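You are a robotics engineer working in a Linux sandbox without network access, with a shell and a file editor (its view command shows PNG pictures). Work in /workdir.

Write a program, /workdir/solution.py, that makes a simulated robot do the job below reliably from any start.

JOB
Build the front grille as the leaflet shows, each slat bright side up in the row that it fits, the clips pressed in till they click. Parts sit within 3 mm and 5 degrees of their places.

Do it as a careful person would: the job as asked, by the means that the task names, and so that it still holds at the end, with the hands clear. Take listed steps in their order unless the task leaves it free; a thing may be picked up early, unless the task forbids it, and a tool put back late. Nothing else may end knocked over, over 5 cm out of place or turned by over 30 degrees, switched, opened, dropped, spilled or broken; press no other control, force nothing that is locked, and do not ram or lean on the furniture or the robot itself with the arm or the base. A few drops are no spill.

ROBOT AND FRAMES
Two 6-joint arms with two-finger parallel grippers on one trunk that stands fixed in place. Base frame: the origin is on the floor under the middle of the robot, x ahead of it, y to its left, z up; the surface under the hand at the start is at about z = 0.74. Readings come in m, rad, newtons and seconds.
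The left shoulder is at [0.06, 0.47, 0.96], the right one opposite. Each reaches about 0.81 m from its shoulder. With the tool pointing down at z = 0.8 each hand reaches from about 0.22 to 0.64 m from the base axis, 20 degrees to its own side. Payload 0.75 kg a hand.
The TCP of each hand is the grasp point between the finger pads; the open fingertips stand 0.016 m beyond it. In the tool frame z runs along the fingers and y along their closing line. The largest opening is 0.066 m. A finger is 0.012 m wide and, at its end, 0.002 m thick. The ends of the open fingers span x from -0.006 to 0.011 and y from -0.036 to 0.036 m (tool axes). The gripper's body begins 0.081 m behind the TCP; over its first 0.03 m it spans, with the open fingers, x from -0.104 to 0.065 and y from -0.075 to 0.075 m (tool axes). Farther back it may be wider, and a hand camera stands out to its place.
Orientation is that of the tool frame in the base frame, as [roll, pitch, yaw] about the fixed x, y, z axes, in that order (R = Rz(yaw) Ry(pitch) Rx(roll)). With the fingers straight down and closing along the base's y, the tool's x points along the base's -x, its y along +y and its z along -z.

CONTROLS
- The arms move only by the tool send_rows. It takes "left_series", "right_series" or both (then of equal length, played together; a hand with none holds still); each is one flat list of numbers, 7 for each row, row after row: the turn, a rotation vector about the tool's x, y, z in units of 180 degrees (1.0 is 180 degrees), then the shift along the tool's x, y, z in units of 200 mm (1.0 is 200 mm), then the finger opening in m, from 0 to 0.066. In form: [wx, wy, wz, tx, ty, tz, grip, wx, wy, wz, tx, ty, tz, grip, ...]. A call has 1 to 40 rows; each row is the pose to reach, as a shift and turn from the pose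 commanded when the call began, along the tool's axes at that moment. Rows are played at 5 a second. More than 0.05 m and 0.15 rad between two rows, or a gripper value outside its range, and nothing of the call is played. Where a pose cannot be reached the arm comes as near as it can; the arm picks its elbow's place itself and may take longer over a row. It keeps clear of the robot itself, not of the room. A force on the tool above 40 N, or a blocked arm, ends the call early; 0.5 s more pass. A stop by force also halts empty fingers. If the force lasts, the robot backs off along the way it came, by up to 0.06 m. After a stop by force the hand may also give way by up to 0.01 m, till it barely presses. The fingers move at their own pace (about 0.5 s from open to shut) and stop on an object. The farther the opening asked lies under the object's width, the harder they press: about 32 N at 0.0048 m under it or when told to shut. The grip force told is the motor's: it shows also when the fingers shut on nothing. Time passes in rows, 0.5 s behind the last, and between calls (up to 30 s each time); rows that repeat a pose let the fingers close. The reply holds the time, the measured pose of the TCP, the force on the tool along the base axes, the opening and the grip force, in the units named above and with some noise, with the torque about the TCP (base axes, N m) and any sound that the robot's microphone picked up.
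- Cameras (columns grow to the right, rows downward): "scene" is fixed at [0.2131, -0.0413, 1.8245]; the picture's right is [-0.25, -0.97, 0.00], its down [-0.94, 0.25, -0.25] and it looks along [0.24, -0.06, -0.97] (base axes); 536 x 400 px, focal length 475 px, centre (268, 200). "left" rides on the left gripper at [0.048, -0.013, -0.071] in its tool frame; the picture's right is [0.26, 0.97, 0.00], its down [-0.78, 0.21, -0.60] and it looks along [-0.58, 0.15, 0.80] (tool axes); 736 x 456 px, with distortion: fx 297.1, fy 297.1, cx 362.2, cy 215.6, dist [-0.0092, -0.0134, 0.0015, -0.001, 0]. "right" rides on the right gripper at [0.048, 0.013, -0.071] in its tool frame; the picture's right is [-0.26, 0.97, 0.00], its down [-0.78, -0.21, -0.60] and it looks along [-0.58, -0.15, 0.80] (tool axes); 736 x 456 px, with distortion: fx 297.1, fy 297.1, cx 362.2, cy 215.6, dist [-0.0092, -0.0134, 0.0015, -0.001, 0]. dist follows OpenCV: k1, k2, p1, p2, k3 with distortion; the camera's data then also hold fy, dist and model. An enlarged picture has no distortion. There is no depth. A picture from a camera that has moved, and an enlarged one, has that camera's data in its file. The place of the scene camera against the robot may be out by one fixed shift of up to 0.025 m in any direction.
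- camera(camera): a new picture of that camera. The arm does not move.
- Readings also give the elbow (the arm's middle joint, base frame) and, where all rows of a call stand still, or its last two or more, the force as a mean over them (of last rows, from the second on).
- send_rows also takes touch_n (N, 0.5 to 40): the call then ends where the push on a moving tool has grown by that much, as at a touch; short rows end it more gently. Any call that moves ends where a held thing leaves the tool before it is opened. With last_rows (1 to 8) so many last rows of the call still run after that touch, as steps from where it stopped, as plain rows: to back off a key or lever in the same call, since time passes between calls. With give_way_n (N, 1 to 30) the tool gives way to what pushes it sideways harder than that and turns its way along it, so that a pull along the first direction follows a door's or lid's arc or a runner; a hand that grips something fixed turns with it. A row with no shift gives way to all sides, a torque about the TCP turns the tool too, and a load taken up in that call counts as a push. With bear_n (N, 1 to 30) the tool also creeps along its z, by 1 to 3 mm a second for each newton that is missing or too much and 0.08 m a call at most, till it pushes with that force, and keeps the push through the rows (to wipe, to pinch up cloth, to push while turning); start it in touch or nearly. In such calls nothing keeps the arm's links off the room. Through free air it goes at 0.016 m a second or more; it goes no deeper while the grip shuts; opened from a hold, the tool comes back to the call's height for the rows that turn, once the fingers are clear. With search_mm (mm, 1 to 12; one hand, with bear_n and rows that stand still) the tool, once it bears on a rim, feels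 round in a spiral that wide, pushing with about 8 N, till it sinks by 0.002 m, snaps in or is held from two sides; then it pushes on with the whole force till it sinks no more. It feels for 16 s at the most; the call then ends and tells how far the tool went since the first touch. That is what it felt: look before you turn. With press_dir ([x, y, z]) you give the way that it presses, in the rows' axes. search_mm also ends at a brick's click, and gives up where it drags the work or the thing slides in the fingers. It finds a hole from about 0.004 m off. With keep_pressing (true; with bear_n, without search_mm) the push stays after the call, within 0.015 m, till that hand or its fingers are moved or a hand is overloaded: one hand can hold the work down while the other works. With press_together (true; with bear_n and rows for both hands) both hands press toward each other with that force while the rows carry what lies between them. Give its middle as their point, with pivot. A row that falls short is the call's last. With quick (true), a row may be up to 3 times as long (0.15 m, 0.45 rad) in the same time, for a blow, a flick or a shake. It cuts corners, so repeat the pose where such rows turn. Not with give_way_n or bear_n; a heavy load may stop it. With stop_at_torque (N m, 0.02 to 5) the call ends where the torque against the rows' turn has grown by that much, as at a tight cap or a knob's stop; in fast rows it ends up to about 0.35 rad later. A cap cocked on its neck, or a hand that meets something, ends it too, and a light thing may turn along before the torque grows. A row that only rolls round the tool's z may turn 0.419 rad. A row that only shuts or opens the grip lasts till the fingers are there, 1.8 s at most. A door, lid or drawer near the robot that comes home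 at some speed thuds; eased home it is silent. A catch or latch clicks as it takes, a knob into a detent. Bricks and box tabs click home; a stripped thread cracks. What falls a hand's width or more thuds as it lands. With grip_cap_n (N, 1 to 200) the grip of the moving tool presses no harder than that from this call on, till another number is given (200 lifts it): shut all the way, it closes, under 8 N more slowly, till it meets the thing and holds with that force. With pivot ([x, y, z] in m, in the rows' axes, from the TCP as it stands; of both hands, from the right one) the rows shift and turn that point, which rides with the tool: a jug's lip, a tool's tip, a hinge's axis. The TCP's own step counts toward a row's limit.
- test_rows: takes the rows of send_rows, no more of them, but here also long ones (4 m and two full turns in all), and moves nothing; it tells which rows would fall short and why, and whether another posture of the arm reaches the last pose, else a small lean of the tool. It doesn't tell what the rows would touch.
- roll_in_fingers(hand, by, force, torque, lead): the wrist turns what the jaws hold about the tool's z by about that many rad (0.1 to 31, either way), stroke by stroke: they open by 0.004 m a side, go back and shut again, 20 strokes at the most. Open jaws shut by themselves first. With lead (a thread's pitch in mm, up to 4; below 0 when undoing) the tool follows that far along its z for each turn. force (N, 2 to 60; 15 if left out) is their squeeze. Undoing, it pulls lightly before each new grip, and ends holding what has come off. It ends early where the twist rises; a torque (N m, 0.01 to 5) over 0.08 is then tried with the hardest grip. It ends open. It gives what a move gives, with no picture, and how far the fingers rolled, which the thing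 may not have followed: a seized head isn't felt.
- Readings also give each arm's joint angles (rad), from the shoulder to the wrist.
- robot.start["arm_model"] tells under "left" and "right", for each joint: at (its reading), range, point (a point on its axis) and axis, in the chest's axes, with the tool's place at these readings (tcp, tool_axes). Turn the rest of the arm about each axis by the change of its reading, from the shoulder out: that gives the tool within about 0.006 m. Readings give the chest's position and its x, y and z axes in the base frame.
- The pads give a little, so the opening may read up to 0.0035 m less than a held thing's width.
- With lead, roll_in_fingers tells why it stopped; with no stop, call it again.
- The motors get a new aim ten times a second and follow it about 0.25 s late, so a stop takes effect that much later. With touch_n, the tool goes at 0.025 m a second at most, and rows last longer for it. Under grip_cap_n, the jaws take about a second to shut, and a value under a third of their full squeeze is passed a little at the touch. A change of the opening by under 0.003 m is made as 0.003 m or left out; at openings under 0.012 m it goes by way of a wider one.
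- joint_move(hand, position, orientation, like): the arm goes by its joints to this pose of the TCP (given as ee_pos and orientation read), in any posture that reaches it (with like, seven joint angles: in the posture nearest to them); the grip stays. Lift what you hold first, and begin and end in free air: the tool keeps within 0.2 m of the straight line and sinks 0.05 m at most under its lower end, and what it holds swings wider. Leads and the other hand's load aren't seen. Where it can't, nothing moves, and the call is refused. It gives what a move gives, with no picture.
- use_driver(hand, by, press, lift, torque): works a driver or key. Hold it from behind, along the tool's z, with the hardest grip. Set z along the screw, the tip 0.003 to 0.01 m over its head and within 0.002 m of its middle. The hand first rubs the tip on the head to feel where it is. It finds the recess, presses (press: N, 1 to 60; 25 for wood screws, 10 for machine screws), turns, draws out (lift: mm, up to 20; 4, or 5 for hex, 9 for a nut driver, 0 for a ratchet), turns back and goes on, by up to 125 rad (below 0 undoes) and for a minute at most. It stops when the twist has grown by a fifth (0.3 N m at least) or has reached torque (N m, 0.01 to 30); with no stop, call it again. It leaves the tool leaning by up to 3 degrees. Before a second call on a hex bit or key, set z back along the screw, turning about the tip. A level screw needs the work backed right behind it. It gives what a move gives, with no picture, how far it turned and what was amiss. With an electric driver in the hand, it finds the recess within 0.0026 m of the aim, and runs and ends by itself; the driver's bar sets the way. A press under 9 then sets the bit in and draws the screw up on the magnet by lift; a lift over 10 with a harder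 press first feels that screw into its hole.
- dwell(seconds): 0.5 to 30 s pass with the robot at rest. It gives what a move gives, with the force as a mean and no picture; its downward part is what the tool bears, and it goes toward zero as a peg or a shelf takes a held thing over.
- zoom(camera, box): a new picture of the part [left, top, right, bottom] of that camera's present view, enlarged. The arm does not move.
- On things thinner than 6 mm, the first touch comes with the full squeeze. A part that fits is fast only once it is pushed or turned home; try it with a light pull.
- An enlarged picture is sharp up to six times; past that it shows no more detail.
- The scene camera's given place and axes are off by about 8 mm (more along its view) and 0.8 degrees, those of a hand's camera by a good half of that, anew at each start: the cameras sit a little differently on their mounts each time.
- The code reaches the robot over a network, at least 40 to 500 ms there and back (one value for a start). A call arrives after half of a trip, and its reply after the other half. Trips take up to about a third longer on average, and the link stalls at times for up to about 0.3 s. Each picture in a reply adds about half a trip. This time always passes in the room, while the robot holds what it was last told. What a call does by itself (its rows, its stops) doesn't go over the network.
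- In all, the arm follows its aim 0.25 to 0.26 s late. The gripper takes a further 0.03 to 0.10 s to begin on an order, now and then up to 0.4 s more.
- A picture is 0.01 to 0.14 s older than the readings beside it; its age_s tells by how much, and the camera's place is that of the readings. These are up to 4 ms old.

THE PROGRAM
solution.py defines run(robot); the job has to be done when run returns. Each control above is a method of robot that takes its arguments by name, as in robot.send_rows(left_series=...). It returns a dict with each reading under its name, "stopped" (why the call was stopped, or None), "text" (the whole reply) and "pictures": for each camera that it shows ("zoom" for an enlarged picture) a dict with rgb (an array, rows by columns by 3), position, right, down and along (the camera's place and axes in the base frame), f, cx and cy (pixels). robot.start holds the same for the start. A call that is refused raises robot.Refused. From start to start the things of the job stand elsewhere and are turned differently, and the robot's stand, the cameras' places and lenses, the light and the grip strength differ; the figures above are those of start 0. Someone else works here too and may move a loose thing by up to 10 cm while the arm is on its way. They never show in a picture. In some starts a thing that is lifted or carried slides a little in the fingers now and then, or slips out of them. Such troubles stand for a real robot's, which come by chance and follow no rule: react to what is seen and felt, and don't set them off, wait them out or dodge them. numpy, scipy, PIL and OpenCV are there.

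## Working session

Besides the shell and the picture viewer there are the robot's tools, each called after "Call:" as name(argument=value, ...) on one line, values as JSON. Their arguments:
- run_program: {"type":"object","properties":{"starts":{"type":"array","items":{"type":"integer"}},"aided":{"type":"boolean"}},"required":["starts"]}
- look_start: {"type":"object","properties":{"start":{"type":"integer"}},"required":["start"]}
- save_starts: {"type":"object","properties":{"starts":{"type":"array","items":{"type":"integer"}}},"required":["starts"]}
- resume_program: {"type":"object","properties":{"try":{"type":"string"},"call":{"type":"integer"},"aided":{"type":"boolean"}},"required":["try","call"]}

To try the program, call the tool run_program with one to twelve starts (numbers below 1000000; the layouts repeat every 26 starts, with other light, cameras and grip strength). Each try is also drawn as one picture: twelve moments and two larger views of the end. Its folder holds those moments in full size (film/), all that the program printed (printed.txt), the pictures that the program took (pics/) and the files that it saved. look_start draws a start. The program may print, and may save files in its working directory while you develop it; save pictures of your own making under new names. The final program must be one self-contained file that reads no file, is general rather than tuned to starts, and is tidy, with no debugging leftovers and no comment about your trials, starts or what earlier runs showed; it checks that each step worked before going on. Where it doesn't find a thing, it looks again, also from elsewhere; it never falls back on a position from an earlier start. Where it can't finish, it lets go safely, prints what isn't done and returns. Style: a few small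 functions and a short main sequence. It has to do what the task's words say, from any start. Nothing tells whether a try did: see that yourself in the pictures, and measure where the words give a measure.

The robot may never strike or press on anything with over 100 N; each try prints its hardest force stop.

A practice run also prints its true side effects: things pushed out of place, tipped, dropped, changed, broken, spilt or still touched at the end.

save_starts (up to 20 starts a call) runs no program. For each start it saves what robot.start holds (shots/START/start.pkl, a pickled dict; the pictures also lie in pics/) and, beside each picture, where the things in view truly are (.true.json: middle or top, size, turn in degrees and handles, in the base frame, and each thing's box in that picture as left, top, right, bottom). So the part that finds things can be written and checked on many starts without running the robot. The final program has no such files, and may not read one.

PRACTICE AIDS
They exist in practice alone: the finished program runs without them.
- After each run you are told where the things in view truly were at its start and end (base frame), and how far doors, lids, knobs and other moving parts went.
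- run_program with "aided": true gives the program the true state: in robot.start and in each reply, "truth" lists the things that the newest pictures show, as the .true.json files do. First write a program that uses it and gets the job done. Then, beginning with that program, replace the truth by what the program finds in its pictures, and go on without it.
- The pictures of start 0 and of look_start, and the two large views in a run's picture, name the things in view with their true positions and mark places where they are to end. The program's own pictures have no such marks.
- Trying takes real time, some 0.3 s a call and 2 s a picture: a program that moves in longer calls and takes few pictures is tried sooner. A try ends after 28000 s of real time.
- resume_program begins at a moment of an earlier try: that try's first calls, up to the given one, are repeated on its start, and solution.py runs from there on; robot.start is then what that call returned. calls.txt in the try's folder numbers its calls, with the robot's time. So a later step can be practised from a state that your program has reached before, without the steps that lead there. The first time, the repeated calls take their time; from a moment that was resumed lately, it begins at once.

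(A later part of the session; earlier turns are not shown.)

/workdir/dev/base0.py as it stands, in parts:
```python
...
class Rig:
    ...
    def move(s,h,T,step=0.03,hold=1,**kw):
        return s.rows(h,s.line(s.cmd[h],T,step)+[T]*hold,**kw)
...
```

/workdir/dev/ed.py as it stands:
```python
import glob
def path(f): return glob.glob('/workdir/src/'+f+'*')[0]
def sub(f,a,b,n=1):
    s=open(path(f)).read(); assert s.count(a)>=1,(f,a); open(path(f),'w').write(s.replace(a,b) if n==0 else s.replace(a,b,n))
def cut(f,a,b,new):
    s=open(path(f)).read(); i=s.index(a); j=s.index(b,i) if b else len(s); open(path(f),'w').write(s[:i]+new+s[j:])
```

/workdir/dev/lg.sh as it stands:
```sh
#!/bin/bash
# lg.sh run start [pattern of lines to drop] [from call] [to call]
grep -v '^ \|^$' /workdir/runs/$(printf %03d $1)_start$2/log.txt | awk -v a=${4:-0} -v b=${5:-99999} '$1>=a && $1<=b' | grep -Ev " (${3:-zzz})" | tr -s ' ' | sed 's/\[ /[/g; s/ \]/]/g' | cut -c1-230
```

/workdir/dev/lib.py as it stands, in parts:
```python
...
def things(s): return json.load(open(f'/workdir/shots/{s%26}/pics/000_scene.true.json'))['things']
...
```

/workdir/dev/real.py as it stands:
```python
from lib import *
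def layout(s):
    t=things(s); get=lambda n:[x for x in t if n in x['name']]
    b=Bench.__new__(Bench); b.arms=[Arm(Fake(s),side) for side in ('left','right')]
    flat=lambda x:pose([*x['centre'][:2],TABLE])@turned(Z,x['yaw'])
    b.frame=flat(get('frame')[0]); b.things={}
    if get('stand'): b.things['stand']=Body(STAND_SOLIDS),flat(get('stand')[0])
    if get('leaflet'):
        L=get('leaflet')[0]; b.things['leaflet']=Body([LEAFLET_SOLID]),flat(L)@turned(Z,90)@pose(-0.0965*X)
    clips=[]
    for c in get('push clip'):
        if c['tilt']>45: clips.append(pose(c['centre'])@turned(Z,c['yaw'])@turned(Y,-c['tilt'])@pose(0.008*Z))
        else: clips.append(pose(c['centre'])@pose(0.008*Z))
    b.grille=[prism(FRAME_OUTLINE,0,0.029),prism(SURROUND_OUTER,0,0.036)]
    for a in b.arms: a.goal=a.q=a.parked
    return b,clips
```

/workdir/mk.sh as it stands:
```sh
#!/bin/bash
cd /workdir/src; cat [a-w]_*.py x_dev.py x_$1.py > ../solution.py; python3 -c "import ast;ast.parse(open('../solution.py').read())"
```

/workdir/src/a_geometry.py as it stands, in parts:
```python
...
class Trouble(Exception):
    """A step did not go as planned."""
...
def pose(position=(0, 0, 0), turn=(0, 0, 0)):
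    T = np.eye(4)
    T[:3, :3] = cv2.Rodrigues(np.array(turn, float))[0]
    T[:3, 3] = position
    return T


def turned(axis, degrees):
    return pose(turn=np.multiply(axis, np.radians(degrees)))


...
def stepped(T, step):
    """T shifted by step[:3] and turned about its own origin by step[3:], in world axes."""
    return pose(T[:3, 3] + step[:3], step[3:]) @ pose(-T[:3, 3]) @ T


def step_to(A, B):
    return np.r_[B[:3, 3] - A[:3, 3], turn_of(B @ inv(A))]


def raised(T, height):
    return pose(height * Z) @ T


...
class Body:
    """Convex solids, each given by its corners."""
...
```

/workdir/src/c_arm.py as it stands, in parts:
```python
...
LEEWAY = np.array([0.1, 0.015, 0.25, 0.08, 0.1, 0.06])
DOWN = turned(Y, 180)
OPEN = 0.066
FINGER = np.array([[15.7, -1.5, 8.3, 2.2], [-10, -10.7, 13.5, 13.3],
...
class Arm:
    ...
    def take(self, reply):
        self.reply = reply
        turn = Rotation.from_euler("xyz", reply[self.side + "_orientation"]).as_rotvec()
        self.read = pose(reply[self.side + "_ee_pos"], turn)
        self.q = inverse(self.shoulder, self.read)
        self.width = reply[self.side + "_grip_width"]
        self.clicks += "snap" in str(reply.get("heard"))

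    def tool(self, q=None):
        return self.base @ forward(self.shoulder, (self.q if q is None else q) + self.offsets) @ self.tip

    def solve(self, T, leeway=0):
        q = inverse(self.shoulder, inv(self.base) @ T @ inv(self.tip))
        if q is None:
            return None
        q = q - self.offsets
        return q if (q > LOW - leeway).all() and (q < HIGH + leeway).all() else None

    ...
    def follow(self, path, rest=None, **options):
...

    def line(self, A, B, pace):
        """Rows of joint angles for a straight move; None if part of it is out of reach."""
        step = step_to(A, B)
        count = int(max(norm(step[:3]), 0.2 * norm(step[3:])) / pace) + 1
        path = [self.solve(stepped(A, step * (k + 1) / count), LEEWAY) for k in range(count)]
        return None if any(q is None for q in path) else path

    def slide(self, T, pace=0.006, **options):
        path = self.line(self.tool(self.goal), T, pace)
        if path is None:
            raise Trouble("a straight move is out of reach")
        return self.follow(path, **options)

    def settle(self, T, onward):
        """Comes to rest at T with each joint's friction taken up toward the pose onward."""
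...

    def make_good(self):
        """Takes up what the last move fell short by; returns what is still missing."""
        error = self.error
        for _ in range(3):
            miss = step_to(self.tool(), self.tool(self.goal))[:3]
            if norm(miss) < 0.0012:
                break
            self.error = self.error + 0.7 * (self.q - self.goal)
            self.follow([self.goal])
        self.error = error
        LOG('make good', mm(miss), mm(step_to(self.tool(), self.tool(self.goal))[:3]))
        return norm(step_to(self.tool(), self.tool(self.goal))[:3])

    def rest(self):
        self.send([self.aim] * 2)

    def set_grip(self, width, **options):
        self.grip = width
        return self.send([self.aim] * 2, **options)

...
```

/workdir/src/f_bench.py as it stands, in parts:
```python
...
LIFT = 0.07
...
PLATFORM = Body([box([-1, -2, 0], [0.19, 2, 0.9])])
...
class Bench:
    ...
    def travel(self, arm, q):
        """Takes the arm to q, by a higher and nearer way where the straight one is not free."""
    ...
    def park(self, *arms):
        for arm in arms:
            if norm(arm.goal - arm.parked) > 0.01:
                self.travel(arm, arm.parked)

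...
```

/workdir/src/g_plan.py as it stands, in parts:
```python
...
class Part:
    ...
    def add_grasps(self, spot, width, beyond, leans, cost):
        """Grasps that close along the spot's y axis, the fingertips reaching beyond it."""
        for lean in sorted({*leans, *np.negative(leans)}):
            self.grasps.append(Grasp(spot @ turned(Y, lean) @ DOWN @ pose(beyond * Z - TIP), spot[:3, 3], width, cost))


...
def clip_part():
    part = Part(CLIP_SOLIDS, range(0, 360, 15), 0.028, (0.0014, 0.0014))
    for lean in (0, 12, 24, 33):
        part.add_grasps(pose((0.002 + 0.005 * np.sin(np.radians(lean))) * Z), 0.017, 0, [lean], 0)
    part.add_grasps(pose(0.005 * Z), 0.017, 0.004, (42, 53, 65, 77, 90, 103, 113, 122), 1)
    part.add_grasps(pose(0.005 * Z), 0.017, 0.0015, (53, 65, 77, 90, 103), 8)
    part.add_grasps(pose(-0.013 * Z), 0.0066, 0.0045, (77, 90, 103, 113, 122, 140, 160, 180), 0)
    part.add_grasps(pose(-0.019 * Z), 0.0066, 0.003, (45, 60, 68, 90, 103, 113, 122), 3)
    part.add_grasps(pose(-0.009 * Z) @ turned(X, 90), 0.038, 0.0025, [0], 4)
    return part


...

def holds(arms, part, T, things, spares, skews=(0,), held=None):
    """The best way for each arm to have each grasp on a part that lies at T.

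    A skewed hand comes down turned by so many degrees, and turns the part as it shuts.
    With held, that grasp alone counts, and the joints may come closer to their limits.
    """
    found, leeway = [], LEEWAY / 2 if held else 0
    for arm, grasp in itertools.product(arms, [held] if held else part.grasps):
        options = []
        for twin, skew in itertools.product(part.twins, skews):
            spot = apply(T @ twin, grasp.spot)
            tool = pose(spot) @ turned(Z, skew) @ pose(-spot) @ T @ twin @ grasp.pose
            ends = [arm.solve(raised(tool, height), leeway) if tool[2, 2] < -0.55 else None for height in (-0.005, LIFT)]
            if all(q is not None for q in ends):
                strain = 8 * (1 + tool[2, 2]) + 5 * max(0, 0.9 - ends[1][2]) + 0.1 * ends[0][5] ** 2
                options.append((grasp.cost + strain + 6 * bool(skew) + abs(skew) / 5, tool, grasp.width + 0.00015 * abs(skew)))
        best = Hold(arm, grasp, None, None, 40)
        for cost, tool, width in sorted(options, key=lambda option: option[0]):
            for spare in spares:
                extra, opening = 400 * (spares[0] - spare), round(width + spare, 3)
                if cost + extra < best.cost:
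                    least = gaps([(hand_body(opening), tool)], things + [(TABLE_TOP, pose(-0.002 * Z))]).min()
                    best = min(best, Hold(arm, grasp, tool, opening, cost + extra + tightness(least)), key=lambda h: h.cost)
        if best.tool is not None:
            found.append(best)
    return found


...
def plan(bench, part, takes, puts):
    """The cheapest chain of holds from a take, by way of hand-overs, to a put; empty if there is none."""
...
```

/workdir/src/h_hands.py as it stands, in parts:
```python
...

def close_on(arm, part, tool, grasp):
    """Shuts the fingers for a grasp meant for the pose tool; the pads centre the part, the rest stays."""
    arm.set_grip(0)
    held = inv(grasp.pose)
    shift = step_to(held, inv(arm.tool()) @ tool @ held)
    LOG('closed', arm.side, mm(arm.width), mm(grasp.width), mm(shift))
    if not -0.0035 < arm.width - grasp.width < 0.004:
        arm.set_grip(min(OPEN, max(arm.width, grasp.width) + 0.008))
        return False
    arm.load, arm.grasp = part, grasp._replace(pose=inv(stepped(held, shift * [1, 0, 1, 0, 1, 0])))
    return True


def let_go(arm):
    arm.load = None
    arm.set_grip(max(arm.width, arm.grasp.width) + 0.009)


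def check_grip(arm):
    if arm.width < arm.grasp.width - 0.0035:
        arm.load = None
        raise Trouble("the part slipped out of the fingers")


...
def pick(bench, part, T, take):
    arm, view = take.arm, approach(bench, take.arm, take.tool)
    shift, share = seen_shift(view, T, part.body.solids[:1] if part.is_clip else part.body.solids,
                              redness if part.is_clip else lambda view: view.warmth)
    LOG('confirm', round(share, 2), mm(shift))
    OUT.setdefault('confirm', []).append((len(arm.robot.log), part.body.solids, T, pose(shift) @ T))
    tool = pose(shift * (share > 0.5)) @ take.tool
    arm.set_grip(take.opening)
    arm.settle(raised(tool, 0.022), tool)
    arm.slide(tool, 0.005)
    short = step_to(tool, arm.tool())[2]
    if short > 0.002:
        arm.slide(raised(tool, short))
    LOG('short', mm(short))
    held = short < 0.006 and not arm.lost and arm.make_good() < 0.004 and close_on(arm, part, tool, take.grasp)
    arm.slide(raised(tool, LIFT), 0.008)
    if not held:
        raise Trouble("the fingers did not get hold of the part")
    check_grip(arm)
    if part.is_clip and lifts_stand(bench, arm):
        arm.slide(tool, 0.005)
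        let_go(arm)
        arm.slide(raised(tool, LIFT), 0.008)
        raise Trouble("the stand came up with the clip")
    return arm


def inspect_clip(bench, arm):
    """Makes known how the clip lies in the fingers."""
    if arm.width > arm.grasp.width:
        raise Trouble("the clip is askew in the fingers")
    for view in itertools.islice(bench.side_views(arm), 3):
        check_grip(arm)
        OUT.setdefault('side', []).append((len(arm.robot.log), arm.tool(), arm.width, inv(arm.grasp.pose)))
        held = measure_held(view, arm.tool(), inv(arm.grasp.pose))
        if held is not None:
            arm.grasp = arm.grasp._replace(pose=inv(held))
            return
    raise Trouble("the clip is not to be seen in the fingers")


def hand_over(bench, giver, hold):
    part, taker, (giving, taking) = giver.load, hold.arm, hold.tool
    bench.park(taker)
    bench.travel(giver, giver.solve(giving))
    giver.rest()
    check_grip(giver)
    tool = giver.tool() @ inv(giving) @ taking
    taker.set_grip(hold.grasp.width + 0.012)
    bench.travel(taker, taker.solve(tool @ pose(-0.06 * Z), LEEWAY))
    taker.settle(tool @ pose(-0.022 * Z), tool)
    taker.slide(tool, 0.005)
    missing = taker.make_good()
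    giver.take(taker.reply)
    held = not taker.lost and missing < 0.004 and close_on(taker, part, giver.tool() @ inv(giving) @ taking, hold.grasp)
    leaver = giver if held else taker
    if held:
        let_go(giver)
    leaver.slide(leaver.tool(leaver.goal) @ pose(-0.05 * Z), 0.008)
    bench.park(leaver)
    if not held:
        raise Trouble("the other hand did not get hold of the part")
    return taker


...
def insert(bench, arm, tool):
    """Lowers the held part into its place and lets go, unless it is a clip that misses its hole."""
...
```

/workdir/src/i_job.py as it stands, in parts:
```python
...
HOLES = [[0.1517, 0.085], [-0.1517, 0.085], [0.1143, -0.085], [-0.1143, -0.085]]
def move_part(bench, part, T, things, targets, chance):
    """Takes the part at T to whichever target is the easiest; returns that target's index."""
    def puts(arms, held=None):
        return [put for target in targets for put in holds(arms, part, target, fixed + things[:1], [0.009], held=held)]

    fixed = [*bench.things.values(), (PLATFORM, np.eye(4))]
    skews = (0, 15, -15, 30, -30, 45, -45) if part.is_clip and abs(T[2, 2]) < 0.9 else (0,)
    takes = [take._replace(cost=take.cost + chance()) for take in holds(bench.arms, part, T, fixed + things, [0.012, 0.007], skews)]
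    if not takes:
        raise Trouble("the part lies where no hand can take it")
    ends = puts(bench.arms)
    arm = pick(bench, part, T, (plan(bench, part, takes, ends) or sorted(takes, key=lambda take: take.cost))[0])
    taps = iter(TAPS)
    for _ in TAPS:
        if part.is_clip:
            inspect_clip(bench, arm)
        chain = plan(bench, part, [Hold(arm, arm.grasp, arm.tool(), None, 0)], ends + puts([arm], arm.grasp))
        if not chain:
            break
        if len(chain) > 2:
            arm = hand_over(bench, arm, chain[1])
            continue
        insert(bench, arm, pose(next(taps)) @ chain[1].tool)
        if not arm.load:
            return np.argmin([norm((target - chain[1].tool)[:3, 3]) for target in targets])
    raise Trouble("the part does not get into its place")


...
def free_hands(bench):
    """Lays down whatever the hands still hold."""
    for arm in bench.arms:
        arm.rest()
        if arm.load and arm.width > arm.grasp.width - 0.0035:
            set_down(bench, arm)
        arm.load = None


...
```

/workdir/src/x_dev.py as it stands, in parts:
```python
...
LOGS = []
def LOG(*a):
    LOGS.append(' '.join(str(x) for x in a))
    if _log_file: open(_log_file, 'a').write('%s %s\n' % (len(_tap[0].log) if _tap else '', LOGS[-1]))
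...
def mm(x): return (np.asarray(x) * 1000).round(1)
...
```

```bash
cd /workdir && python3 - <<'EOF'
import sys; sys.path.insert(0,'dev')
from ed import *
cut('c_','    def make_good(self):','    def rest(self):','''    def creep(self, T):
        """Goes to T in short steps, each mending the last one's miss, till something is in the way.

        Returns what is missing.
        """
        path, trace = self.line(self.tool(self.goal), T, 0.003), []
        for q in path + path[-1:]:
            self.follow([q])
            miss = step_to(self.tool(), self.tool(q))[:3]
            trace.append('%.1f,%.1f,%.1f' % tuple(mm(miss)))
            if self.lost or norm(miss) > 0.005:
                break
            self.error = self.error + 0.5 * (self.q - q)
        LOG('creep', *trace)
        return step_to(self.tool(), T)[:3]

''')
sub('c_','''        """Rows of joint angles for a straight move; None if part of it is out of reach."""''','''        """Rows of joint angles for a straight move."""''')
sub('c_','''        return None if any(q is None for q in path) else path

    def slide(self, T, pace=0.006, **options):
        path = self.line(self.tool(self.goal), T, pace)
        if path is None:
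            raise Trouble("a straight move is out of reach")
        return self.follow(path, **options)
''','''        if any(q is None for q in path):
            raise Trouble("a straight move is out of reach")
        return path

    def slide(self, T, pace=0.006):
        return self.follow(self.line(T, pace))
''')
sub('c_','''    def line(self, A, B, pace):''','''    def line(self, B, pace):''')
sub('c_','''        step = step_to(A, B)
        count = int(max(norm(step[:3]), 0.2''','''        A = self.tool(self.goal)
        step = step_to(A, B)
        count = int(max(norm(step[:3]), 0.2''')
sub('c_','self.line(self.tool(self.goal), T, 0.003), []','self.line(T, 0.003), []')
cut('h_','def close_on(','def let_go','''def close_on(arm, part, tool, grasp, slack=0.004):
    """Shuts the fingers for a grasp meant for the pose tool; the pads centre the part, the rest stays."""
    arm.set_grip(0)
    held = inv(grasp.pose)
    shift = step_to(held, inv(arm.tool()) @ tool @ held)
    LOG('closed', arm.side, mm(arm.width), mm(grasp.width), mm(shift))
    if arm.width < SHUT or abs(arm.width - grasp.width) > slack:
        arm.set_grip(min(OPEN, max(arm.width, grasp.width) + 0.008))
        return False
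    arm.load, arm.grasp = part, grasp._replace(pose=inv(stepped(held, shift * [1, 0, 1, 0, 1, 0])))
    return True


''')
sub('h_','if arm.width < arm.grasp.width - 0.0035:','if arm.width < SHUT:')
sub('i_','if arm.load and arm.width > arm.grasp.width - 0.0035:','if arm.load and arm.width > SHUT:')
sub('c_','OPEN = 0.066','OPEN, SHUT = 0.066, 0.003')
cut('h_','    arm.slide(tool, 0.005)\n    short =','    arm.slide(raised(tool, LIFT), 0.008)\n    if not held','''    missing = arm.creep(tool)
    held = norm(missing) < 0.007 and not arm.lost and close_on(arm, part, tool, take.grasp, 0.03 if part.is_clip else 0.004)
''')
sub('h_','    if arm.width > arm.grasp.width:','    if not -0.002 < arm.width - arm.grasp.width < 0:')
cut('h_','def hand_over(','    leaver = giver if held','''def hand_over(bench, giver, hold):
    def aim(back=0):
        giver.take(taker.reply)
        return giver.tool() @ inv(giving) @ taking @ pose(-back * Z)

    part, taker, (giving, taking) = giver.load, hold.arm, hold.tool
    bench.park(taker)
    bench.travel(giver, giver.solve(giving))
    giver.rest()
    check_grip(giver)
    taker.set_grip(hold.grasp.width + 0.012)
    bench.travel(taker, taker.solve(aim(0.06), LEEWAY))
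    taker.settle(aim(0.022), aim())
    held = norm(taker.creep(aim())) < 0.004 and not taker.lost and close_on(taker, part, aim(), hold.grasp)
''')
sub('g_','''    part.add_grasps(pose(-0.009 * Z) @ turned(X, 90), 0.038, 0.0025, [0], 4)
''','''    part.add_grasps(pose(0.005 * Z) @ turned(X, 90), 0.0098, -0.004, [0], 1)
    part.add_grasps(pose(-0.009 * Z) @ turned(X, 90), 0.038, 0.0025, [0], 4)
''')
sub('g_','skews=(0,), held=None','skews=(0 * Z,), held=None')
sub('g_','A skewed hand comes down turned by so many degrees, and turns the part as it shuts.','A hand that comes down turned by one of the skews turns the part as it shuts; a wide one may jam.')
sub('g_','''            tool = pose(spot) @ turned(Z, skew) @ pose(-spot) @ T @ twin @ grasp.pose''','''            tool = pose(spot, skew) @ pose(-spot) @ T @ twin @ grasp.pose''')
sub('g_','''                options.append((grasp.cost + strain + 6 * bool(skew) + abs(skew) / 5, tool, grasp.width + 0.00015 * abs(skew)))''',
'''                awry = 10 * norm(skew) + 6 * (wide and skew.any())
                options.append((grasp.cost + strain + awry, tool, grasp.width + norm(skew) * (0.006 if wide else 0.014)))''')
sub('g_','''        options = []
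        for twin, skew in''','''        options, wide = [], grasp.width > 0.015
        for twin, skew in''')
sub('i_','''    skews = (0, 15, -15, 30, -30, 45, -45) if part.is_clip and abs(T[2, 2]) < 0.9 else (0,)
''','''    lying = part.is_clip and abs(T[2, 2]) < 0.9
    skews = [0.25 * (yaw * Z + tilt * T[:3, 1]) for yaw in range(-3, 4) for tilt in (-1, 0, 1)] if lying else [0 * Z]
''')
EOF
cat > dev/e9.py <<'EOF'
from real import *
part=clip_part()
for s in map(int,sys.argv[1:]):
    b,clips=layout(s)
    for T in clips:
        if T[2,2]>0.9: continue
        fx=[(Body(b.grille),b.frame),*b.things.values(),(PLATFORM,np.eye(4))]; t=time.time()
        skews = [0.25 * (yaw * Z + tilt * T[:3, 1]) for yaw in range(-3, 4) for tilt in (-1, 0, 1)]
        takes=holds(b.arms,part,T,fx,[0.012,0.007],skews); t1=time.time()
        ends=[p for h in HOLES for p in holds(b.arms,part,b.frame@pose([*h,0.04]),fx,[0.009])]; t2=time.time()
        LOGS.clear(); plan(b,part,takes,ends)
        print(s,T[:2,3].round(2),'%.0f %.0f %.0f'%(t1-t,t2-t1,time.time()-t2),'best %.0f'%min((h.cost for h in takes),default=99),*LOGS,flush=True)
EOF
cd dev; (python3 e9.py 1 4 6 12 14 > /tmp/a0 & python3 e9.py 16 18 20 25 > /tmp/a1; wait); cat /tmp/a0 /tmp/a1 | tr -s ' '
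```

```text
1 [ 0.58 -0.07] 4 1 0 best 3 plan 11.0 r [-0. -4. 5.] 90 c3.0 0.022; l [0. 0. 2.] 0 c0.0 None; l [0. 0. 2.] 0 c0.0 0.026;
1 [ 0.63 -0.26] 3 1 0 best 2 plan 3.7 r [0. 0. 4.7] 33 c2.4 0.029; r [0. 0. 4.7] 33 c1.3 0.026;
4 [0.63 0.02] 2 1 0 best 6 plan 13.8 l [ 3.8 0. -10.6] 122 c5.8 0.019; r [0. 0. 2.] 0 c0.0 None; r [0. 0. 2.] 0 c0.0 0.026;
4 [ 0.59 -0.11] 5 1 0 best 2 plan 10.3 r [-0. -4. 5.] 90 c2.3 0.022; l [0. 0. 2.] 0 c0.0 None; l [0. 0. 2.] 0 c0.0 0.026;
4 [ 0.6 -0.27] 3 1 0 best 1 plan 9.2 r [3.2 0. 2.6] 53 c3.9 0.029; r [3.2 0. 2.6] 53 c5.3 0.026;
6 [0.6 0.01] 3 1 0 best 14 plan 17.5 l [0. 0. 4.7] 33 c16.2 0.032; l [0. 0. 4.7] 33 c1.3 0.026;
6 [ 0.59 -0.24] 4 1 1 best 1 plan 9.7 r [-0. -4. 5.] 90 c1.7 0.022; l [0. 0. 2.] 0 c0.0 None; l [0. 0. 2.] 0 c0.0 0.026;
6 [ 0.63 -0.27] 3 1 0 best 1 plan 9.9 r [-0. -4. 5.] 90 c1.9 0.022; l [0. 0. 2.] 0 c0.0 None; l [0. 0. 2.] 0 c0.0 0.026;
12 [0.59 0.05] 3 1 0 best 2 plan 6.3 l [-2.7 0. 2. ] 41 c2.5 0.029; l [-2.7 0. 2. ] 41 c3.8 0.026;
12 [ 0.57 -0.05] 3 1 0 best 9 plan 15.2 r [0. 0. 4.7] 32 c13.9 0.032; r [0. 0. 4.7] 32 c1.3 0.026;
14 [0.59 0.11] 3 1 2 best 3 plan 12.7 l [-3.9 0. 5.9] 103 c4.1 0.029; r [0. 0. 2.] 0 c0.0 None; r [0. 0. 2.] 0 c0.0 0.026;
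14 [ 0.59 -0.04] 3 1 0 best 9 plan 16.6 r [-0. -4. 5.] 90 c8.6 0.027; l [0. 0. 2.] 0 c0.0 None; l [0. 0. 2.] 0 c0.0 0.026;
14 [ 0.64 -0.13] 3 1 0 best 9 plan 13.4 r [0. 0. 4.7] 33 c12.1 0.031; r [0. 0. 4.7] 33 c1.3 0.026;
16 [ 0.62 -0.03] 3 1 0 best 16 plan 24.2 r [ 2.5 0. -17.4] 122 c15.8 0.022; l [0. 0. 3.] 11 c0.0 None; l [0. 0. 3.] 11 c0.4 0.026;
16 [ 0.64 -0.19] 4 1 0 best 6 plan 14.5 r [-0. -4. 5.] 90 c6.1 0.027; l [0. 0. 3.] 11 c0.0 None; l [0. 0. 3.] 11 c0.4 0.026;
18 [0.56 0.08] 4 1 0 best 8 plan 16.3 l [-0. -4. 5.] 90 c8.3 0.03; r [0. 0. 2.] 0 c0.0 None; r [0. 0. 2.] 0 c0.0 0.026;
18 [0.59 0.01] 3 1 0 best 6 plan 14.3 l [-0. -4. 5.] 90 c6.3 0.025; r [0. 0. 2.] 0 c0.0 None; r [0. 0. 2.] 0 c0.0 0.026;
20 [0.61 0.04] 3 1 0 best 3 plan 11.8 l [3.7 0. 6.6] 113 c3.2 0.029; r [0. 0. 2.] 0 c0.0 None; r [0. 0. 2.] 0 c0.0 0.026;
20 [ 0.64 -0.12] 3 1 0 best 11 plan 17.0 r [0. 0. 4.] 24 c16.3 0.031; r [0. 0. 4.] 24 c0.7 0.026;
20 [ 0.61 -0.21] 3 1 0 best 1 plan 6.9 r [-3.2 0. 2.6] 52 c1.9 0.029; r [-3.2 0. 2.6] 52 c5.0 0.026;
25 [0.54 0.11] 5 1 0 best 9 plan 16.5 l [-0. -4. 5.] 90 c8.5 0.03; r [0. 0. 2.] 0 c0.0 None; r [0. 0. 2.] 0 c0.0 0.026;
25 [0.58 0.03] 4 1 0 best 15 plan 23.6 l [ 0. 2.5 -9. ] 90 c15.4 0.052; r [0. 0. 3.] 11 c0.0 None; r [0. 0. 3.] 11 c0.2 0.026;
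25 [ 0.6 -0.2] 3 1 0 best 1 plan 3.7 r [0. 0. 4.7] 33 c2.4 0.029; r [0. 0. 4.7] 33 c1.3 0.026;
```

```bash
cd /workdir && sed -i 's/awry = 10 \* norm(skew) + 6 \* (wide/awry = 10 * norm(skew) + 10 * (wide/' src/g_plan.py && ./mk.sh clips
```

```text
(no output)
```

Call:
run_program(starts=[27,30,32,38,42,44,46,51], aided=true)

```text
start 27: the program ran to its end; ended at 897 s after 534 calls; force stops 0; side effects: none; picture: runs/036_start27/film.png
truly, at the start (base frame, m): grille frame middle [0.411, -0.13, 0.755], turned -92.0 degrees; shortest grille slat middle [0.44, 0.135, 0.76], turned 0.0 degrees; short grille slat middle [0.456, 0.309, 0.748], turned -174.0 degrees; medium grille slat middle [0.44, 0.095, 0.76], turned 0.0 degrees; long grille slat middle [0.44, 0.175, 0.76], turned 0.0 degrees; longest grille slat middle [0.44, 0.215, 0.76], turned 0.0 degrees; grille surround middle [0.466, -0.547, 0.747], turned -94.0 degrees; push clip middle [0.565, 0.005, 0.766], turned -89.0 degrees; push clip middle [0.569, -0.068, 0.752], turned 176.0 degrees; push clip middle [0.566, -0.105, 0.766], turned -89.0 degrees; push clip middle [0.637, -0.249, 0.747], turned 51.0 degrees; slat rest middle [0.44, 0.175, 0.746], turned 0.0 degrees; clip stand middle [0.566, -0.077, 0.757], turned -89.0 degrees
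truly, at the end (base frame, m): grille frame middle [0.41, -0.131, 0.755], turned -92.0 degrees; shortest grille slat middle [0.44, 0.135, 0.76], turned 0.0 degrees; short grille slat middle [0.456, 0.309, 0.748], turned -174.0 degrees; medium grille slat middle [0.44, 0.095, 0.76], turned 0.0 degrees; long grille slat middle [0.44, 0.175, 0.76], turned 0.0 degrees; longest grille slat middle [0.44, 0.215, 0.76], turned 0.0 degrees; grille surround middle [0.411, -0.131, 0.772], turned -92.0 degrees; push clip middle [0.5, 0.018, 0.771], turned -91.0 degrees; push clip middle [0.49, -0.285, 0.771], turned 102.0 degrees; push clip middle [0.329, -0.014, 0.771], turned -77.0 degrees; push clip middle [0.322, -0.242, 0.771], turned 38.0 degrees

start 30: the program ran to its end; ended at 962 s after 548 calls; force stops 0; side effects: none; picture: runs/036_start30/film.png
truly, at the start (base frame, m): grille frame middle [0.392, -0.134, 0.755], turned -89.0 degrees; shortest grille slat middle [0.443, 0.145, 0.76], turned -4.0 degrees; short grille slat middle [0.527, 0.285, 0.748], turned 160.0 degrees; medium grille slat middle [0.44, 0.105, 0.76], turned -4.0 degrees; long grille slat middle [0.446, 0.185, 0.76], turned -4.0 degrees; longest grille slat middle [0.449, 0.225, 0.76], turned -4.0 degrees; grille surround middle [0.517, -0.565, 0.747], turned -147.0 degrees; push clip middle [0.622, 0.029, 0.747], turned 145.0 degrees; push clip middle [0.583, -0.112, 0.752], turned 171.0 degrees; push clip middle [0.569, -0.145, 0.766], turned -108.0 degrees; push clip middle [0.592, -0.261, 0.747], turned 133.0 degrees; slat rest middle [0.446, 0.185, 0.746], turned -4.0 degrees; clip stand middle [0.577, -0.119, 0.757], turned -108.0 degrees
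truly, at the end (base frame, m): grille frame middle [0.392, -0.134, 0.755], turned -89.0 degrees; shortest grille slat middle [0.443, 0.145, 0.76], turned -4.0 degrees; short grille slat middle [0.527, 0.285, 0.748], turned 160.0 degrees; medium grille slat middle [0.44, 0.105, 0.76], turned -4.0 degrees; long grille slat middle [0.446, 0.185, 0.76], turned -4.0 degrees; longest grille slat middle [0.449, 0.225, 0.76], turned -4.0 degrees; grille surround middle [0.392, -0.134, 0.772], turned -89.0 degrees; push clip middle [0.31, -0.25, 0.771], turned -107.0 degrees; push clip middle [0.474, 0.019, 0.771], turned -59.0 degrees; push clip middle [0.305, -0.022, 0.771], turned 90.0 degrees; push clip middle [0.481, -0.284, 0.771], turned -153.0 degrees

start 32: the program ran to its end; ended at 979 s after 516 calls; force stops 0; side effects: none; picture: runs/036_start32/film.png
truly, at the start (base frame, m): grille frame middle [0.446, -0.086, 0.755], turned -85.0 degrees; shortest grille slat middle [0.414, 0.229, 0.76], turned -4.0 degrees; short grille slat middle [0.422, 0.349, 0.76], turned -4.0 degrees; medium grille slat middle [0.411, 0.189, 0.76], turned -4.0 degrees; long grille slat middle [0.417, 0.269, 0.76], turned -4.0 degrees; longest grille slat middle [0.42, 0.309, 0.76], turned -4.0 degrees; grille surround middle [0.485, -0.438, 0.747], turned 178.0 degrees; push clip middle [0.604, 0.002, 0.749], turned -23.0 degrees; push clip middle [0.62, -0.073, 0.766], turned -90.0 degrees; push clip middle [0.585, -0.238, 0.747], turned 178.0 degrees; push clip middle [0.623, -0.264, 0.747], turned 164.0 degrees; slat rest middle [0.417, 0.269, 0.746], turned -4.0 degrees; clip stand middle [0.62, -0.1, 0.757], turned -90.0 degrees
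truly, at the end (base frame, m): grille frame middle [0.447, -0.086, 0.755], turned -85.0 degrees; shortest grille slat middle [0.414, 0.229, 0.76], turned -4.0 degrees; short grille slat middle [0.422, 0.349, 0.76], turned -4.0 degrees; medium grille slat middle [0.411, 0.189, 0.76], turned -4.0 degrees; long grille slat middle [0.417, 0.269, 0.76], turned -4.0 degrees; longest grille slat middle [0.42, 0.309, 0.76], turned -4.0 degrees; grille surround middle [0.447, -0.087, 0.772], turned -85.0 degrees; push clip middle [0.545, -0.23, 0.771], turned 178.0 degrees; push clip middle [0.352, 0.02, 0.771], turned -72.0 degrees; push clip middle [0.372, -0.208, 0.771], turned -161.0 degrees; push clip middle [0.518, 0.072, 0.771], turned -31.0 degrees

start 38: the program ran to its end; ended at 1026 s after 580 calls; force stops 0; side effects: none; picture: runs/036_start38/film.png
truly, at the start (base frame, m): grille frame middle [0.383, -0.077, 0.755], turned -92.0 degrees; shortest grille slat middle [0.511, 0.201, 0.76], turned 7.0 degrees; short grille slat middle [0.442, 0.444, 0.748], turned 179.0 degrees; medium grille slat middle [0.516, 0.161, 0.76], turned 7.0 degrees; long grille slat middle [0.506, 0.24, 0.76], turned 7.0 degrees; longest grille slat middle [0.501, 0.28, 0.76], turned 7.0 degrees; grille surround middle [0.507, -0.501, 0.747], turned -150.0 degrees; push clip middle [0.6, 0.049, 0.747], turned -29.0 degrees; push clip middle [0.577, -0.047, 0.752], turned 54.0 degrees; push clip middle [0.612, -0.109, 0.766], turned -60.0 degrees; push clip middle [0.64, -0.156, 0.766], turned -60.0 degrees; clip stand middle [0.599, -0.085, 0.757], turned -60.0 degrees; slat rest middle [0.506, 0.24, 0.746], turned 7.0 degrees
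truly, at the end (base frame, m): grille frame middle [0.383, -0.077, 0.755], turned -92.0 degrees; shortest grille slat middle [0.511, 0.201, 0.76], turned 7.0 degrees; short grille slat middle [0.442, 0.444, 0.748], turned 179.0 degrees; medium grille slat middle [0.516, 0.161, 0.76], turned 7.0 degrees; long grille slat middle [0.506, 0.24, 0.76], turned 7.0 degrees; longest grille slat middle [0.501, 0.28, 0.76], turned 7.0 degrees; grille surround middle [0.383, -0.077, 0.772], turned -92.0 degrees; push clip middle [0.303, 0.041, 0.771], turned 18.0 degrees; push clip middle [0.475, 0.071, 0.771], turned 41.0 degrees; push clip middle [0.462, -0.232, 0.771], turned -60.0 degrees; push clip middle [0.294, -0.188, 0.771], turned 152.0 degrees

start 42: the program ran to its end; ended at 974 s after 567 calls; force stops 0; side effects: none; picture: runs/036_start42/film.png
truly, at the start (base frame, m): grille frame middle [0.448, -0.169, 0.755], turned -92.0 degrees; shortest grille slat middle [0.437, 0.116, 0.76], turned -2.0 degrees; short grille slat middle [0.481, 0.297, 0.748], turned 7.0 degrees; medium grille slat middle [0.436, 0.076, 0.76], turned -2.0 degrees; long grille slat middle [0.439, 0.156, 0.76], turned -2.0 degrees; longest grille slat middle [0.44, 0.196, 0.76], turned -2.0 degrees; grille surround middle [0.498, -0.497, 0.747], turned 178.0 degrees; push clip middle [0.609, -0.032, 0.747], turned -141.0 degrees; push clip middle [0.633, -0.188, 0.752], turned -177.0 degrees; push clip middle [0.616, -0.265, 0.766], turned -103.0 degrees; push clip middle [0.604, -0.319, 0.766], turned -103.0 degrees; clip stand middle [0.623, -0.238, 0.757], turned -103.0 degrees; slat rest middle [0.439, 0.156, 0.746], turned -2.0 degrees
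truly, at the end (base frame, m): grille frame middle [0.448, -0.168, 0.755], turned -92.0 degrees; shortest grille slat middle [0.437, 0.116, 0.76], turned -2.0 degrees; short grille slat middle [0.481, 0.297, 0.748], turned 7.0 degrees; medium grille slat middle [0.436, 0.076, 0.76], turned -2.0 degrees; long grille slat middle [0.439, 0.156, 0.76], turned -2.0 degrees; longest grille slat middle [0.44, 0.196, 0.76], turned -2.0 degrees; grille surround middle [0.448, -0.168, 0.772], turned -92.0 degrees; push clip middle [0.359, -0.28, 0.771], turned 61.0 degrees; push clip middle [0.538, -0.02, 0.771], turned 148.0 degrees; push clip middle [0.528, -0.323, 0.771], turned -10.0 degrees

start 44: the program ran to its end; ended at 1240 s after 615 calls; force stops 0; side effects: none; picture: runs/036_start44/film.png
truly, at the start (base frame, m): grille frame middle [0.398, 0.045, 0.755], turned -88.0 degrees; shortest grille slat middle [0.433, 0.332, 0.76], turned 7.0 degrees; short grille slat middle [0.418, 0.451, 0.76], turned 7.0 degrees; medium grille slat middle [0.531, 0.276, 0.745], turned -175.0 degrees; long grille slat middle [0.428, 0.372, 0.76], turned 7.0 degrees; longest grille slat middle [0.423, 0.411, 0.76], turned 7.0 degrees; grille surround middle [0.479, -0.412, 0.747], turned -10.0 degrees; push clip middle [0.572, 0.074, 0.752], turned -23.0 degrees; push clip middle [0.573, 0.038, 0.766], turned -78.0 degrees; push clip middle [0.585, 0.004, 0.752], turned -153.0 degrees; push clip middle [0.595, -0.07, 0.766], turned -78.0 degrees; slat rest middle [0.428, 0.372, 0.746], turned 7.0 degrees; clip stand middle [0.578, 0.011, 0.757], turned -78.0 degrees
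truly, at the end (base frame, m): grille frame middle [0.398, 0.046, 0.755], turned -88.0 degrees; shortest grille slat middle [0.433, 0.332, 0.76], turned 7.0 degrees; short grille slat middle [0.418, 0.451, 0.76], turned 7.0 degrees; medium grille slat middle [0.531, 0.276, 0.745], turned -175.0 degrees; long grille slat middle [0.428, 0.372, 0.76], turned 7.0 degrees; longest grille slat middle [0.423, 0.411, 0.76], turned 7.0 degrees; grille surround middle [0.398, 0.046, 0.772], turned -88.0 degrees; push clip middle [0.31, 0.158, 0.771], turned 99.0 degrees; push clip middle [0.478, 0.201, 0.771], turned -91.0 degrees; push clip middle [0.488, -0.103, 0.771], turned 15.0 degrees; push clip middle [0.317, -0.071, 0.771], turned 105.0 degrees

start 46: the program ran to its end; ended at 1048 s after 514 calls; force stops 0; side effects: none; picture: runs/036_start46/film.png
truly, at the start (base frame, m): grille frame middle [0.416, -0.095, 0.755], turned -88.0 degrees; shortest grille slat middle [0.444, 0.191, 0.76], turned -12.0 degrees; short grille slat middle [0.537, 0.348, 0.748], turned 15.0 degrees; medium grille slat middle [0.436, 0.152, 0.76], turned -12.0 degrees; long grille slat middle [0.452, 0.231, 0.76], turned -12.0 degrees; longest grille slat middle [0.461, 0.27, 0.76], turned -12.0 degrees; grille surround middle [0.545, -0.483, 0.747], turned 156.0 degrees; push clip middle [0.602, 0.044, 0.747], turned 148.0 degrees; push clip middle [0.646, -0.113, 0.752], turned 76.0 degrees; push clip middle [0.616, -0.201, 0.752], turned 48.0 degrees; push clip middle [0.619, -0.253, 0.766], turned -103.0 degrees; clip stand middle [0.638, -0.172, 0.757], turned -103.0 degrees; slat rest middle [0.452, 0.231, 0.746], turned -12.0 degrees
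truly, at the end (base frame, m): grille frame middle [0.417, -0.095, 0.755], turned -87.0 degrees; shortest grille slat middle [0.444, 0.191, 0.76], turned -12.0 degrees; short grille slat middle [0.537, 0.348, 0.748], turned 15.0 degrees; medium grille slat middle [0.436, 0.152, 0.76], turned -12.0 degrees; long grille slat middle [0.452, 0.231, 0.76], turned -12.0 degrees; longest grille slat middle [0.461, 0.27, 0.76], turned -12.0 degrees; grille surround middle [0.417, -0.095, 0.772], turned -87.0 degrees; push clip middle [0.337, -0.213, 0.771], turned -50.0 degrees; push clip middle [0.495, 0.061, 0.771], turned -163.0 degrees; push clip middle [0.508, -0.242, 0.771], turned -143.0 degrees; push clip middle [0.327, 0.016, 0.771], turned -40.0 degrees

start 51: the program ran to its end; ended at 2351 s after 1211 calls; force stops 0; side effects: none; picture: runs/036_start51/film.png
truly, at the start (base frame, m): grille frame middle [0.415, 0.0, 0.755], turned -95.0 degrees; shortest grille slat middle [0.451, 0.328, 0.76], turned -7.0 degrees; short grille slat middle [0.465, 0.447, 0.76], turned -7.0 degrees; medium grille slat middle [0.446, 0.288, 0.76], turned -7.0 degrees; long grille slat middle [0.456, 0.368, 0.76], turned -7.0 degrees; longest grille slat middle [0.46, 0.407, 0.76], turned -7.0 degrees; grille surround middle [0.541, -0.427, 0.747], turned 168.0 degrees; push clip middle [0.542, 0.104, 0.747], turned -71.0 degrees; push clip middle [0.584, 0.035, 0.752], turned 20.0 degrees; push clip middle [0.58, -0.063, 0.766], turned -85.0 degrees; push clip middle [0.599, -0.195, 0.747], turned 76.0 degrees; slat rest middle [0.456, 0.368, 0.746], turned -7.0 degrees; clip stand middle [0.578, -0.035, 0.757], turned -85.0 degrees; leaflet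 middle [0.781, 0.064, 0.873], turned -86.0 degrees
truly, at the end (base frame, m): grille frame middle [0.416, 0.0, 0.755], turned -95.0 degrees; shortest grille slat middle [0.451, 0.328, 0.76], turned -7.0 degrees; short grille slat middle [0.465, 0.447, 0.76], turned -7.0 degrees; medium grille slat middle [0.446, 0.288, 0.76], turned -7.0 degrees; long grille slat middle [0.456, 0.368, 0.76], turned -7.0 degrees; longest grille slat middle [0.499, 0.514, 0.748], turned 1.0 degrees; grille surround middle [0.416, 0.0, 0.772], turned -95.0 degrees; push clip middle [0.543, 0.103, 0.747], turned -72.0 degrees; push clip middle [0.34, 0.121, 0.771], turned 180.0 degrees; push clip middle [0.322, -0.107, 0.771], turned -77.0 degrees; push clip middle [0.488, -0.158, 0.771], turned -38.0 degrees; clip stand middle [0.579, -0.035, 0.757], turned -85.0 degrees; leaflet middle [0.781, 0.064, 0.873], turned -86.0 degrees; slat rest middle [0.456, 0.368, 0.746], turned -7.0 degrees
NOT DONE clip 4 is not in place
```

```bash
cd /workdir && python3 dev/sm.py 36; for s in 27 44; do dev/lg.sh 36 $s | grep -E 'creep|closed' | cut -c1-200; echo; done
```

```text
27 1 | S@88 p0/0 p0/0 | c1@138 p1/0 p1/0 click | c2@215 p3/0 p1/0 click | c3@294 p19/2 T(the fingers did not get hold of the p) | c3'@325 p5/0 p1/0 click | c4@401 p19/2 p16/2 p8/1 p0/0 click
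    
30 4 | S@88 p0/0 p0/0 | c1@138 p1/0 T(the stand came up with the clip) | c1'@176 p2/0 p0/0 p0/0 click | c2@265 p11/1 p9/1 p1/0 click | c3@369 p12/1 p8/1 p0/0 click | c4@470 p9/0 p5/0 click
    
32 6 | S@89 p0/0 p0/0 | c1@139 p3/0 p1/0 click | c2@217 p10/1 p8/1 p1/0 p1/0 click | c3@335 p27/1 p8/1 p0/0 click | c4@439 p13/0 p1/0 click
    
38 12 | S@88 p0/0 p0/0 | c1@138 p2/0 p1/0 click | c2@215 p2/0 T(the stand came up with the clip) | c2'@253 p3/0 p1/0 click | c3@329 p4/0 p2/0 click | c4@407 p27/1 T(the fingers did not get hold of the p) | c4'@437 p30/1 T(the fingers did not get hold of the p) | c4''@462 p28/0 T(the clip is askew in the fingers) | c4'''@501 p6/0 p2/0 click
    
42 16 | S@89 p0/0 p0/0 | c1@139 p0/0 p0/0 click | c2@217 p0/0 T(the clip is not to be seen in the fin) | c2'@265 p0/0 p0/0 click | c3@342 p12/1 p10/1 p2/0 click | c4@445 p34/2 p19/2 p8/1 p0/0 click
    
44 18 | S@88 p1/0 p1/0 | c1@139 p3/0 T(the fingers did not get hold of the p) | c1'@164 p4/0 T(the fingers did not get hold of the p) | c1''@191 p6/0 p1/0 click | c2@269 p3/0 T(the fingers did not get hold of the p) | c2'@295 p4/0 p1/0 click | c3@373 p17/1 T(the clip is askew in the fingers) | c3'@412 p12/1 p8/1 p0/0 click | c4@516 p14/1 p9/1 p1/0 click
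    
46 20 | S@88 p0/0 p0/0 | c1@138 p0/0 p0/0 click | c2@217 p19/0 T(the clip is askew in the fingers) | c2'@256 p10/0 p4/0 click | c3@332 p12/1 p8/1 p0/0 click | c4@433 p4/0 p2/0 click
    
51 25 | S@89 p0/0 p0/0 | c1@140 p3/0 p1/0 click | c2@214 p22/0 p2/0 p3/0 click | c3@309 p4/0 p1/0 click | c4@387 p20/2 T(the clip is askew in the fingers) | c4'@569 T(the part lies where no hand can take) | c4''@777 T(the part lies where no hand can take) | c4'''@994 T(the part lies where no hand can take)
    NOT DONE clip 4 is not in place
116 creep -1.3,-0.4,-1.0 0.4,-0.4,0.4 1.1,-0.4,0.1 0.2,1.0,0.5 0.0,1.2,-0.2 -0.1,0.8,-0.2 1.1,-0.7,0.8 1.7,-0.7,0.4 1.1,0.3,0.7
117 closed right 19.4 20.0 [0. -0.5 -0.8 1.6 -1.6 3.2]
168 creep 1.6,0.8,1.8 1.8,1.0,1.0 -1.4,-0.7,-2.0 -1.3,-1.3,-2.9 0.5,-0.6,0.3 0.6,-0.6,0.1 0.8,-0.6,0.7 -0.1,0.3,1.7 -0.6,0.2,1.8
169 closed right 16.3 17.0 [-0. 0.9 -2.2 -5. 4.8 4.2]
247 creep 0.4,0.6,-1.0 0.2,0.5,-1.6 0.3,0.5,-0.5 0.8,-0.2,0.8 1.5,-1.0,3.1 -0.7,1.0,-0.9 -0.1,0.3,-1.0 0.4,-0.3,0.8 0.5,-0.1,0.9
248 closed left 16.3 17.0 [-0.9 -0. -0.5 0.6 -1. -5.3]
320 creep -0.2,0.2,0.2 0.8,-0.3,-0.7 1.1,-0.4,-1.4 0.7,-0.7,-0.3 2.5,1.6,4.8
321 closed right 0.0 9.8 [1.2 0.3 4.5 -9.1 11.8 7.5]
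355 creep 1.0,-0.2,-0.2 -0.2,-0.1,-0.2 -0.1,-0.2,0.1 0.1,-0.4,-0.3 -0.2,-0.2,-1.5 0.3,0.5,0.8 0.1,0.6,0.6 0.1,0.6,-0.3 0.3,-1.0,0.8
356 closed right 16.0 17.0 [0.1 0.2 -0.9 1.4 1. -1.8]
441 creep -0.8,-0.6,-1.5 -0.9,-0.8,-2.3 0.7,1.5,2.9 1.2,1.6,2.1 -1.4,-1.0,-1.5 -1.1,-0.9,-2.1 2.1,1.3,3.5 -1.0,-0.5,0.2 -1.1,-0.6,0.5
442 closed right 9.1 9.8 [0.2 -0.9 -0.8 2. -2.8 -3.2]
463 creep 0.1,0.4,0.3 0.1,-0.1,0.2 0.1,-0.1,0.1 0.2,0.2,0.2 0.1,-0.2,0.4 -0.2,-0.4,-0.1 0.3,0.2,-0.6 -0.1,-0.0,-0.0 -0.2,0.8,-0.4
464 closed left 5.7 6.6 [0.1 -0.2 -1.4 -4.2 2.7 2.8]
486 creep 0.4,0.3,-0.2 -0.6,0.1,0.4 -0.3,-0.1,0.7 -0.6,0.3,-0.5 -0.1,-0.4,-0.7 0.6,0.2,-0.1 -0.4,0.1,1.0 0.2,0.5,-0.0 -0.4,-0.4,-0.2
487 closed right 16.3 17.0 [-0.1 0. -1.8 -2.9 -3.2 -3.6]

116 creep -3.0,0.7,-1.5 -1.3,0.5,-1.1 -0.2,-0.8,0.4 1.2,-1.0,0.6 1.8,-1.0,0.7 2.6,-1.0,1.0 2.6,-1.0,2.4 1.8,-1.0,0.6 0.5,-0.3,0.9
117 closed right 19.4 20.0 [-0.2 -0.2 -1.1 -0.6 -1.7 2.6]
161 creep -3.4,-1.6,-4.2
188 creep -0.7,-0.2,-3.2 0.2,0.6,-1.9 1.8,3.3,5.3
221 creep -0.8,-1.5,-2.3 1.4,0.2,1.1 2.4,1.2,2.8 1.1,0.2,2.4 -1.0,-1.6,-1.3 -1.0,-1.3,-1.1 1.1,0.1,0.6 1.7,0.4,0.6 0.7,0.3,1.0
222 closed right 15.8 17.0 [0.6 -0. -0.9 -2.2 4.7 -0.9]
292 creep -0.3,1.7,-2.7 2.4,-1.3,4.4
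325 creep -0.9,-0.9,-1.9 -0.4,-0.2,-0.3 0.1,0.1,-0.2 0.8,-0.5,1.5 1.3,-0.7,1.7 -1.0,-0.6,-1.0 0.6,-0.6,3.3 0.0,-0.2,1.9 0.0,-0.1,1.9
326 closed left 16.3 17.0 [-0.4 0.1 -1.6 0.9 1. -2.7]
403 creep 0.3,-0.3,0.3 0.5,-0.2,-0.5 -0.1,-0.3,-0.1 -1.1,0.9,0.2 -2.1,1.2,-2.8 -1.9,1.2,-3.6 -1.3,1.0,-1.5 1.1,0.3,1.1 0.4,-0.0,1.5
404 closed left 15.8 9.8 [1.3 -0.8 -0.7 2.8 -2.5 3.3]
444 creep 0.8,0.4,0.8 0.6,0.8,-0.1 0.3,0.7,1.9 0.1,0.8,0.5 -1.5,1.2,-3.3 0.1,-0.1,-0.9 1.3,-0.7,2.3 -0.0,-0.5,1.4 -0.1,-0.4,1.2
445 closed left 5.8 6.6 [-0.2 -1.6 -0.4 3.4 -3.1 2.5]
466 creep -2.0,-0.9,-0.7 -0.5,0.9,-1.1 1.9,1.2,0.1 -0.3,0.6,1.0 0.5,-0.2,0.4 0.6,0.1,-0.1 0.2,-1.6,0.8 0.2,-1.0,0.2 -0.2,-1.1,0.8
467 closed right 16.3 17.0 [0.2 -0. -2.9 -1.9 0.3 1.6]
546 creep -0.1,1.3,-2.4 -1.1,2.1,-3.6 0.4,2.0,-1.4 2.7,-0.6,4.0 1.9,-0.6,2.0 0.3,-0.4,0.9 -0.6,-0.2,-0.2 -1.0,0.1,-2.9 -0.4,-0.6,-0.9
547 closed left 5.8 6.6 [1.1 -0.9 0.5 2. 3.2 0.7]
568 creep -0.6,0.1,-0.1 0.5,-0.5,-0.1 -0.4,0.1,0.4 0.1,-1.2,-1.4 -0.3,0.8,0.3 -0.1,-0.2,1.1 0.0,1.0,-0.3 0.1,-0.0,-0.4 -0.3,-0.4,0.0
569 closed right 16.0 17.0 [1.5 -0.2 -0.7 -1.1 2. -2.7]
```

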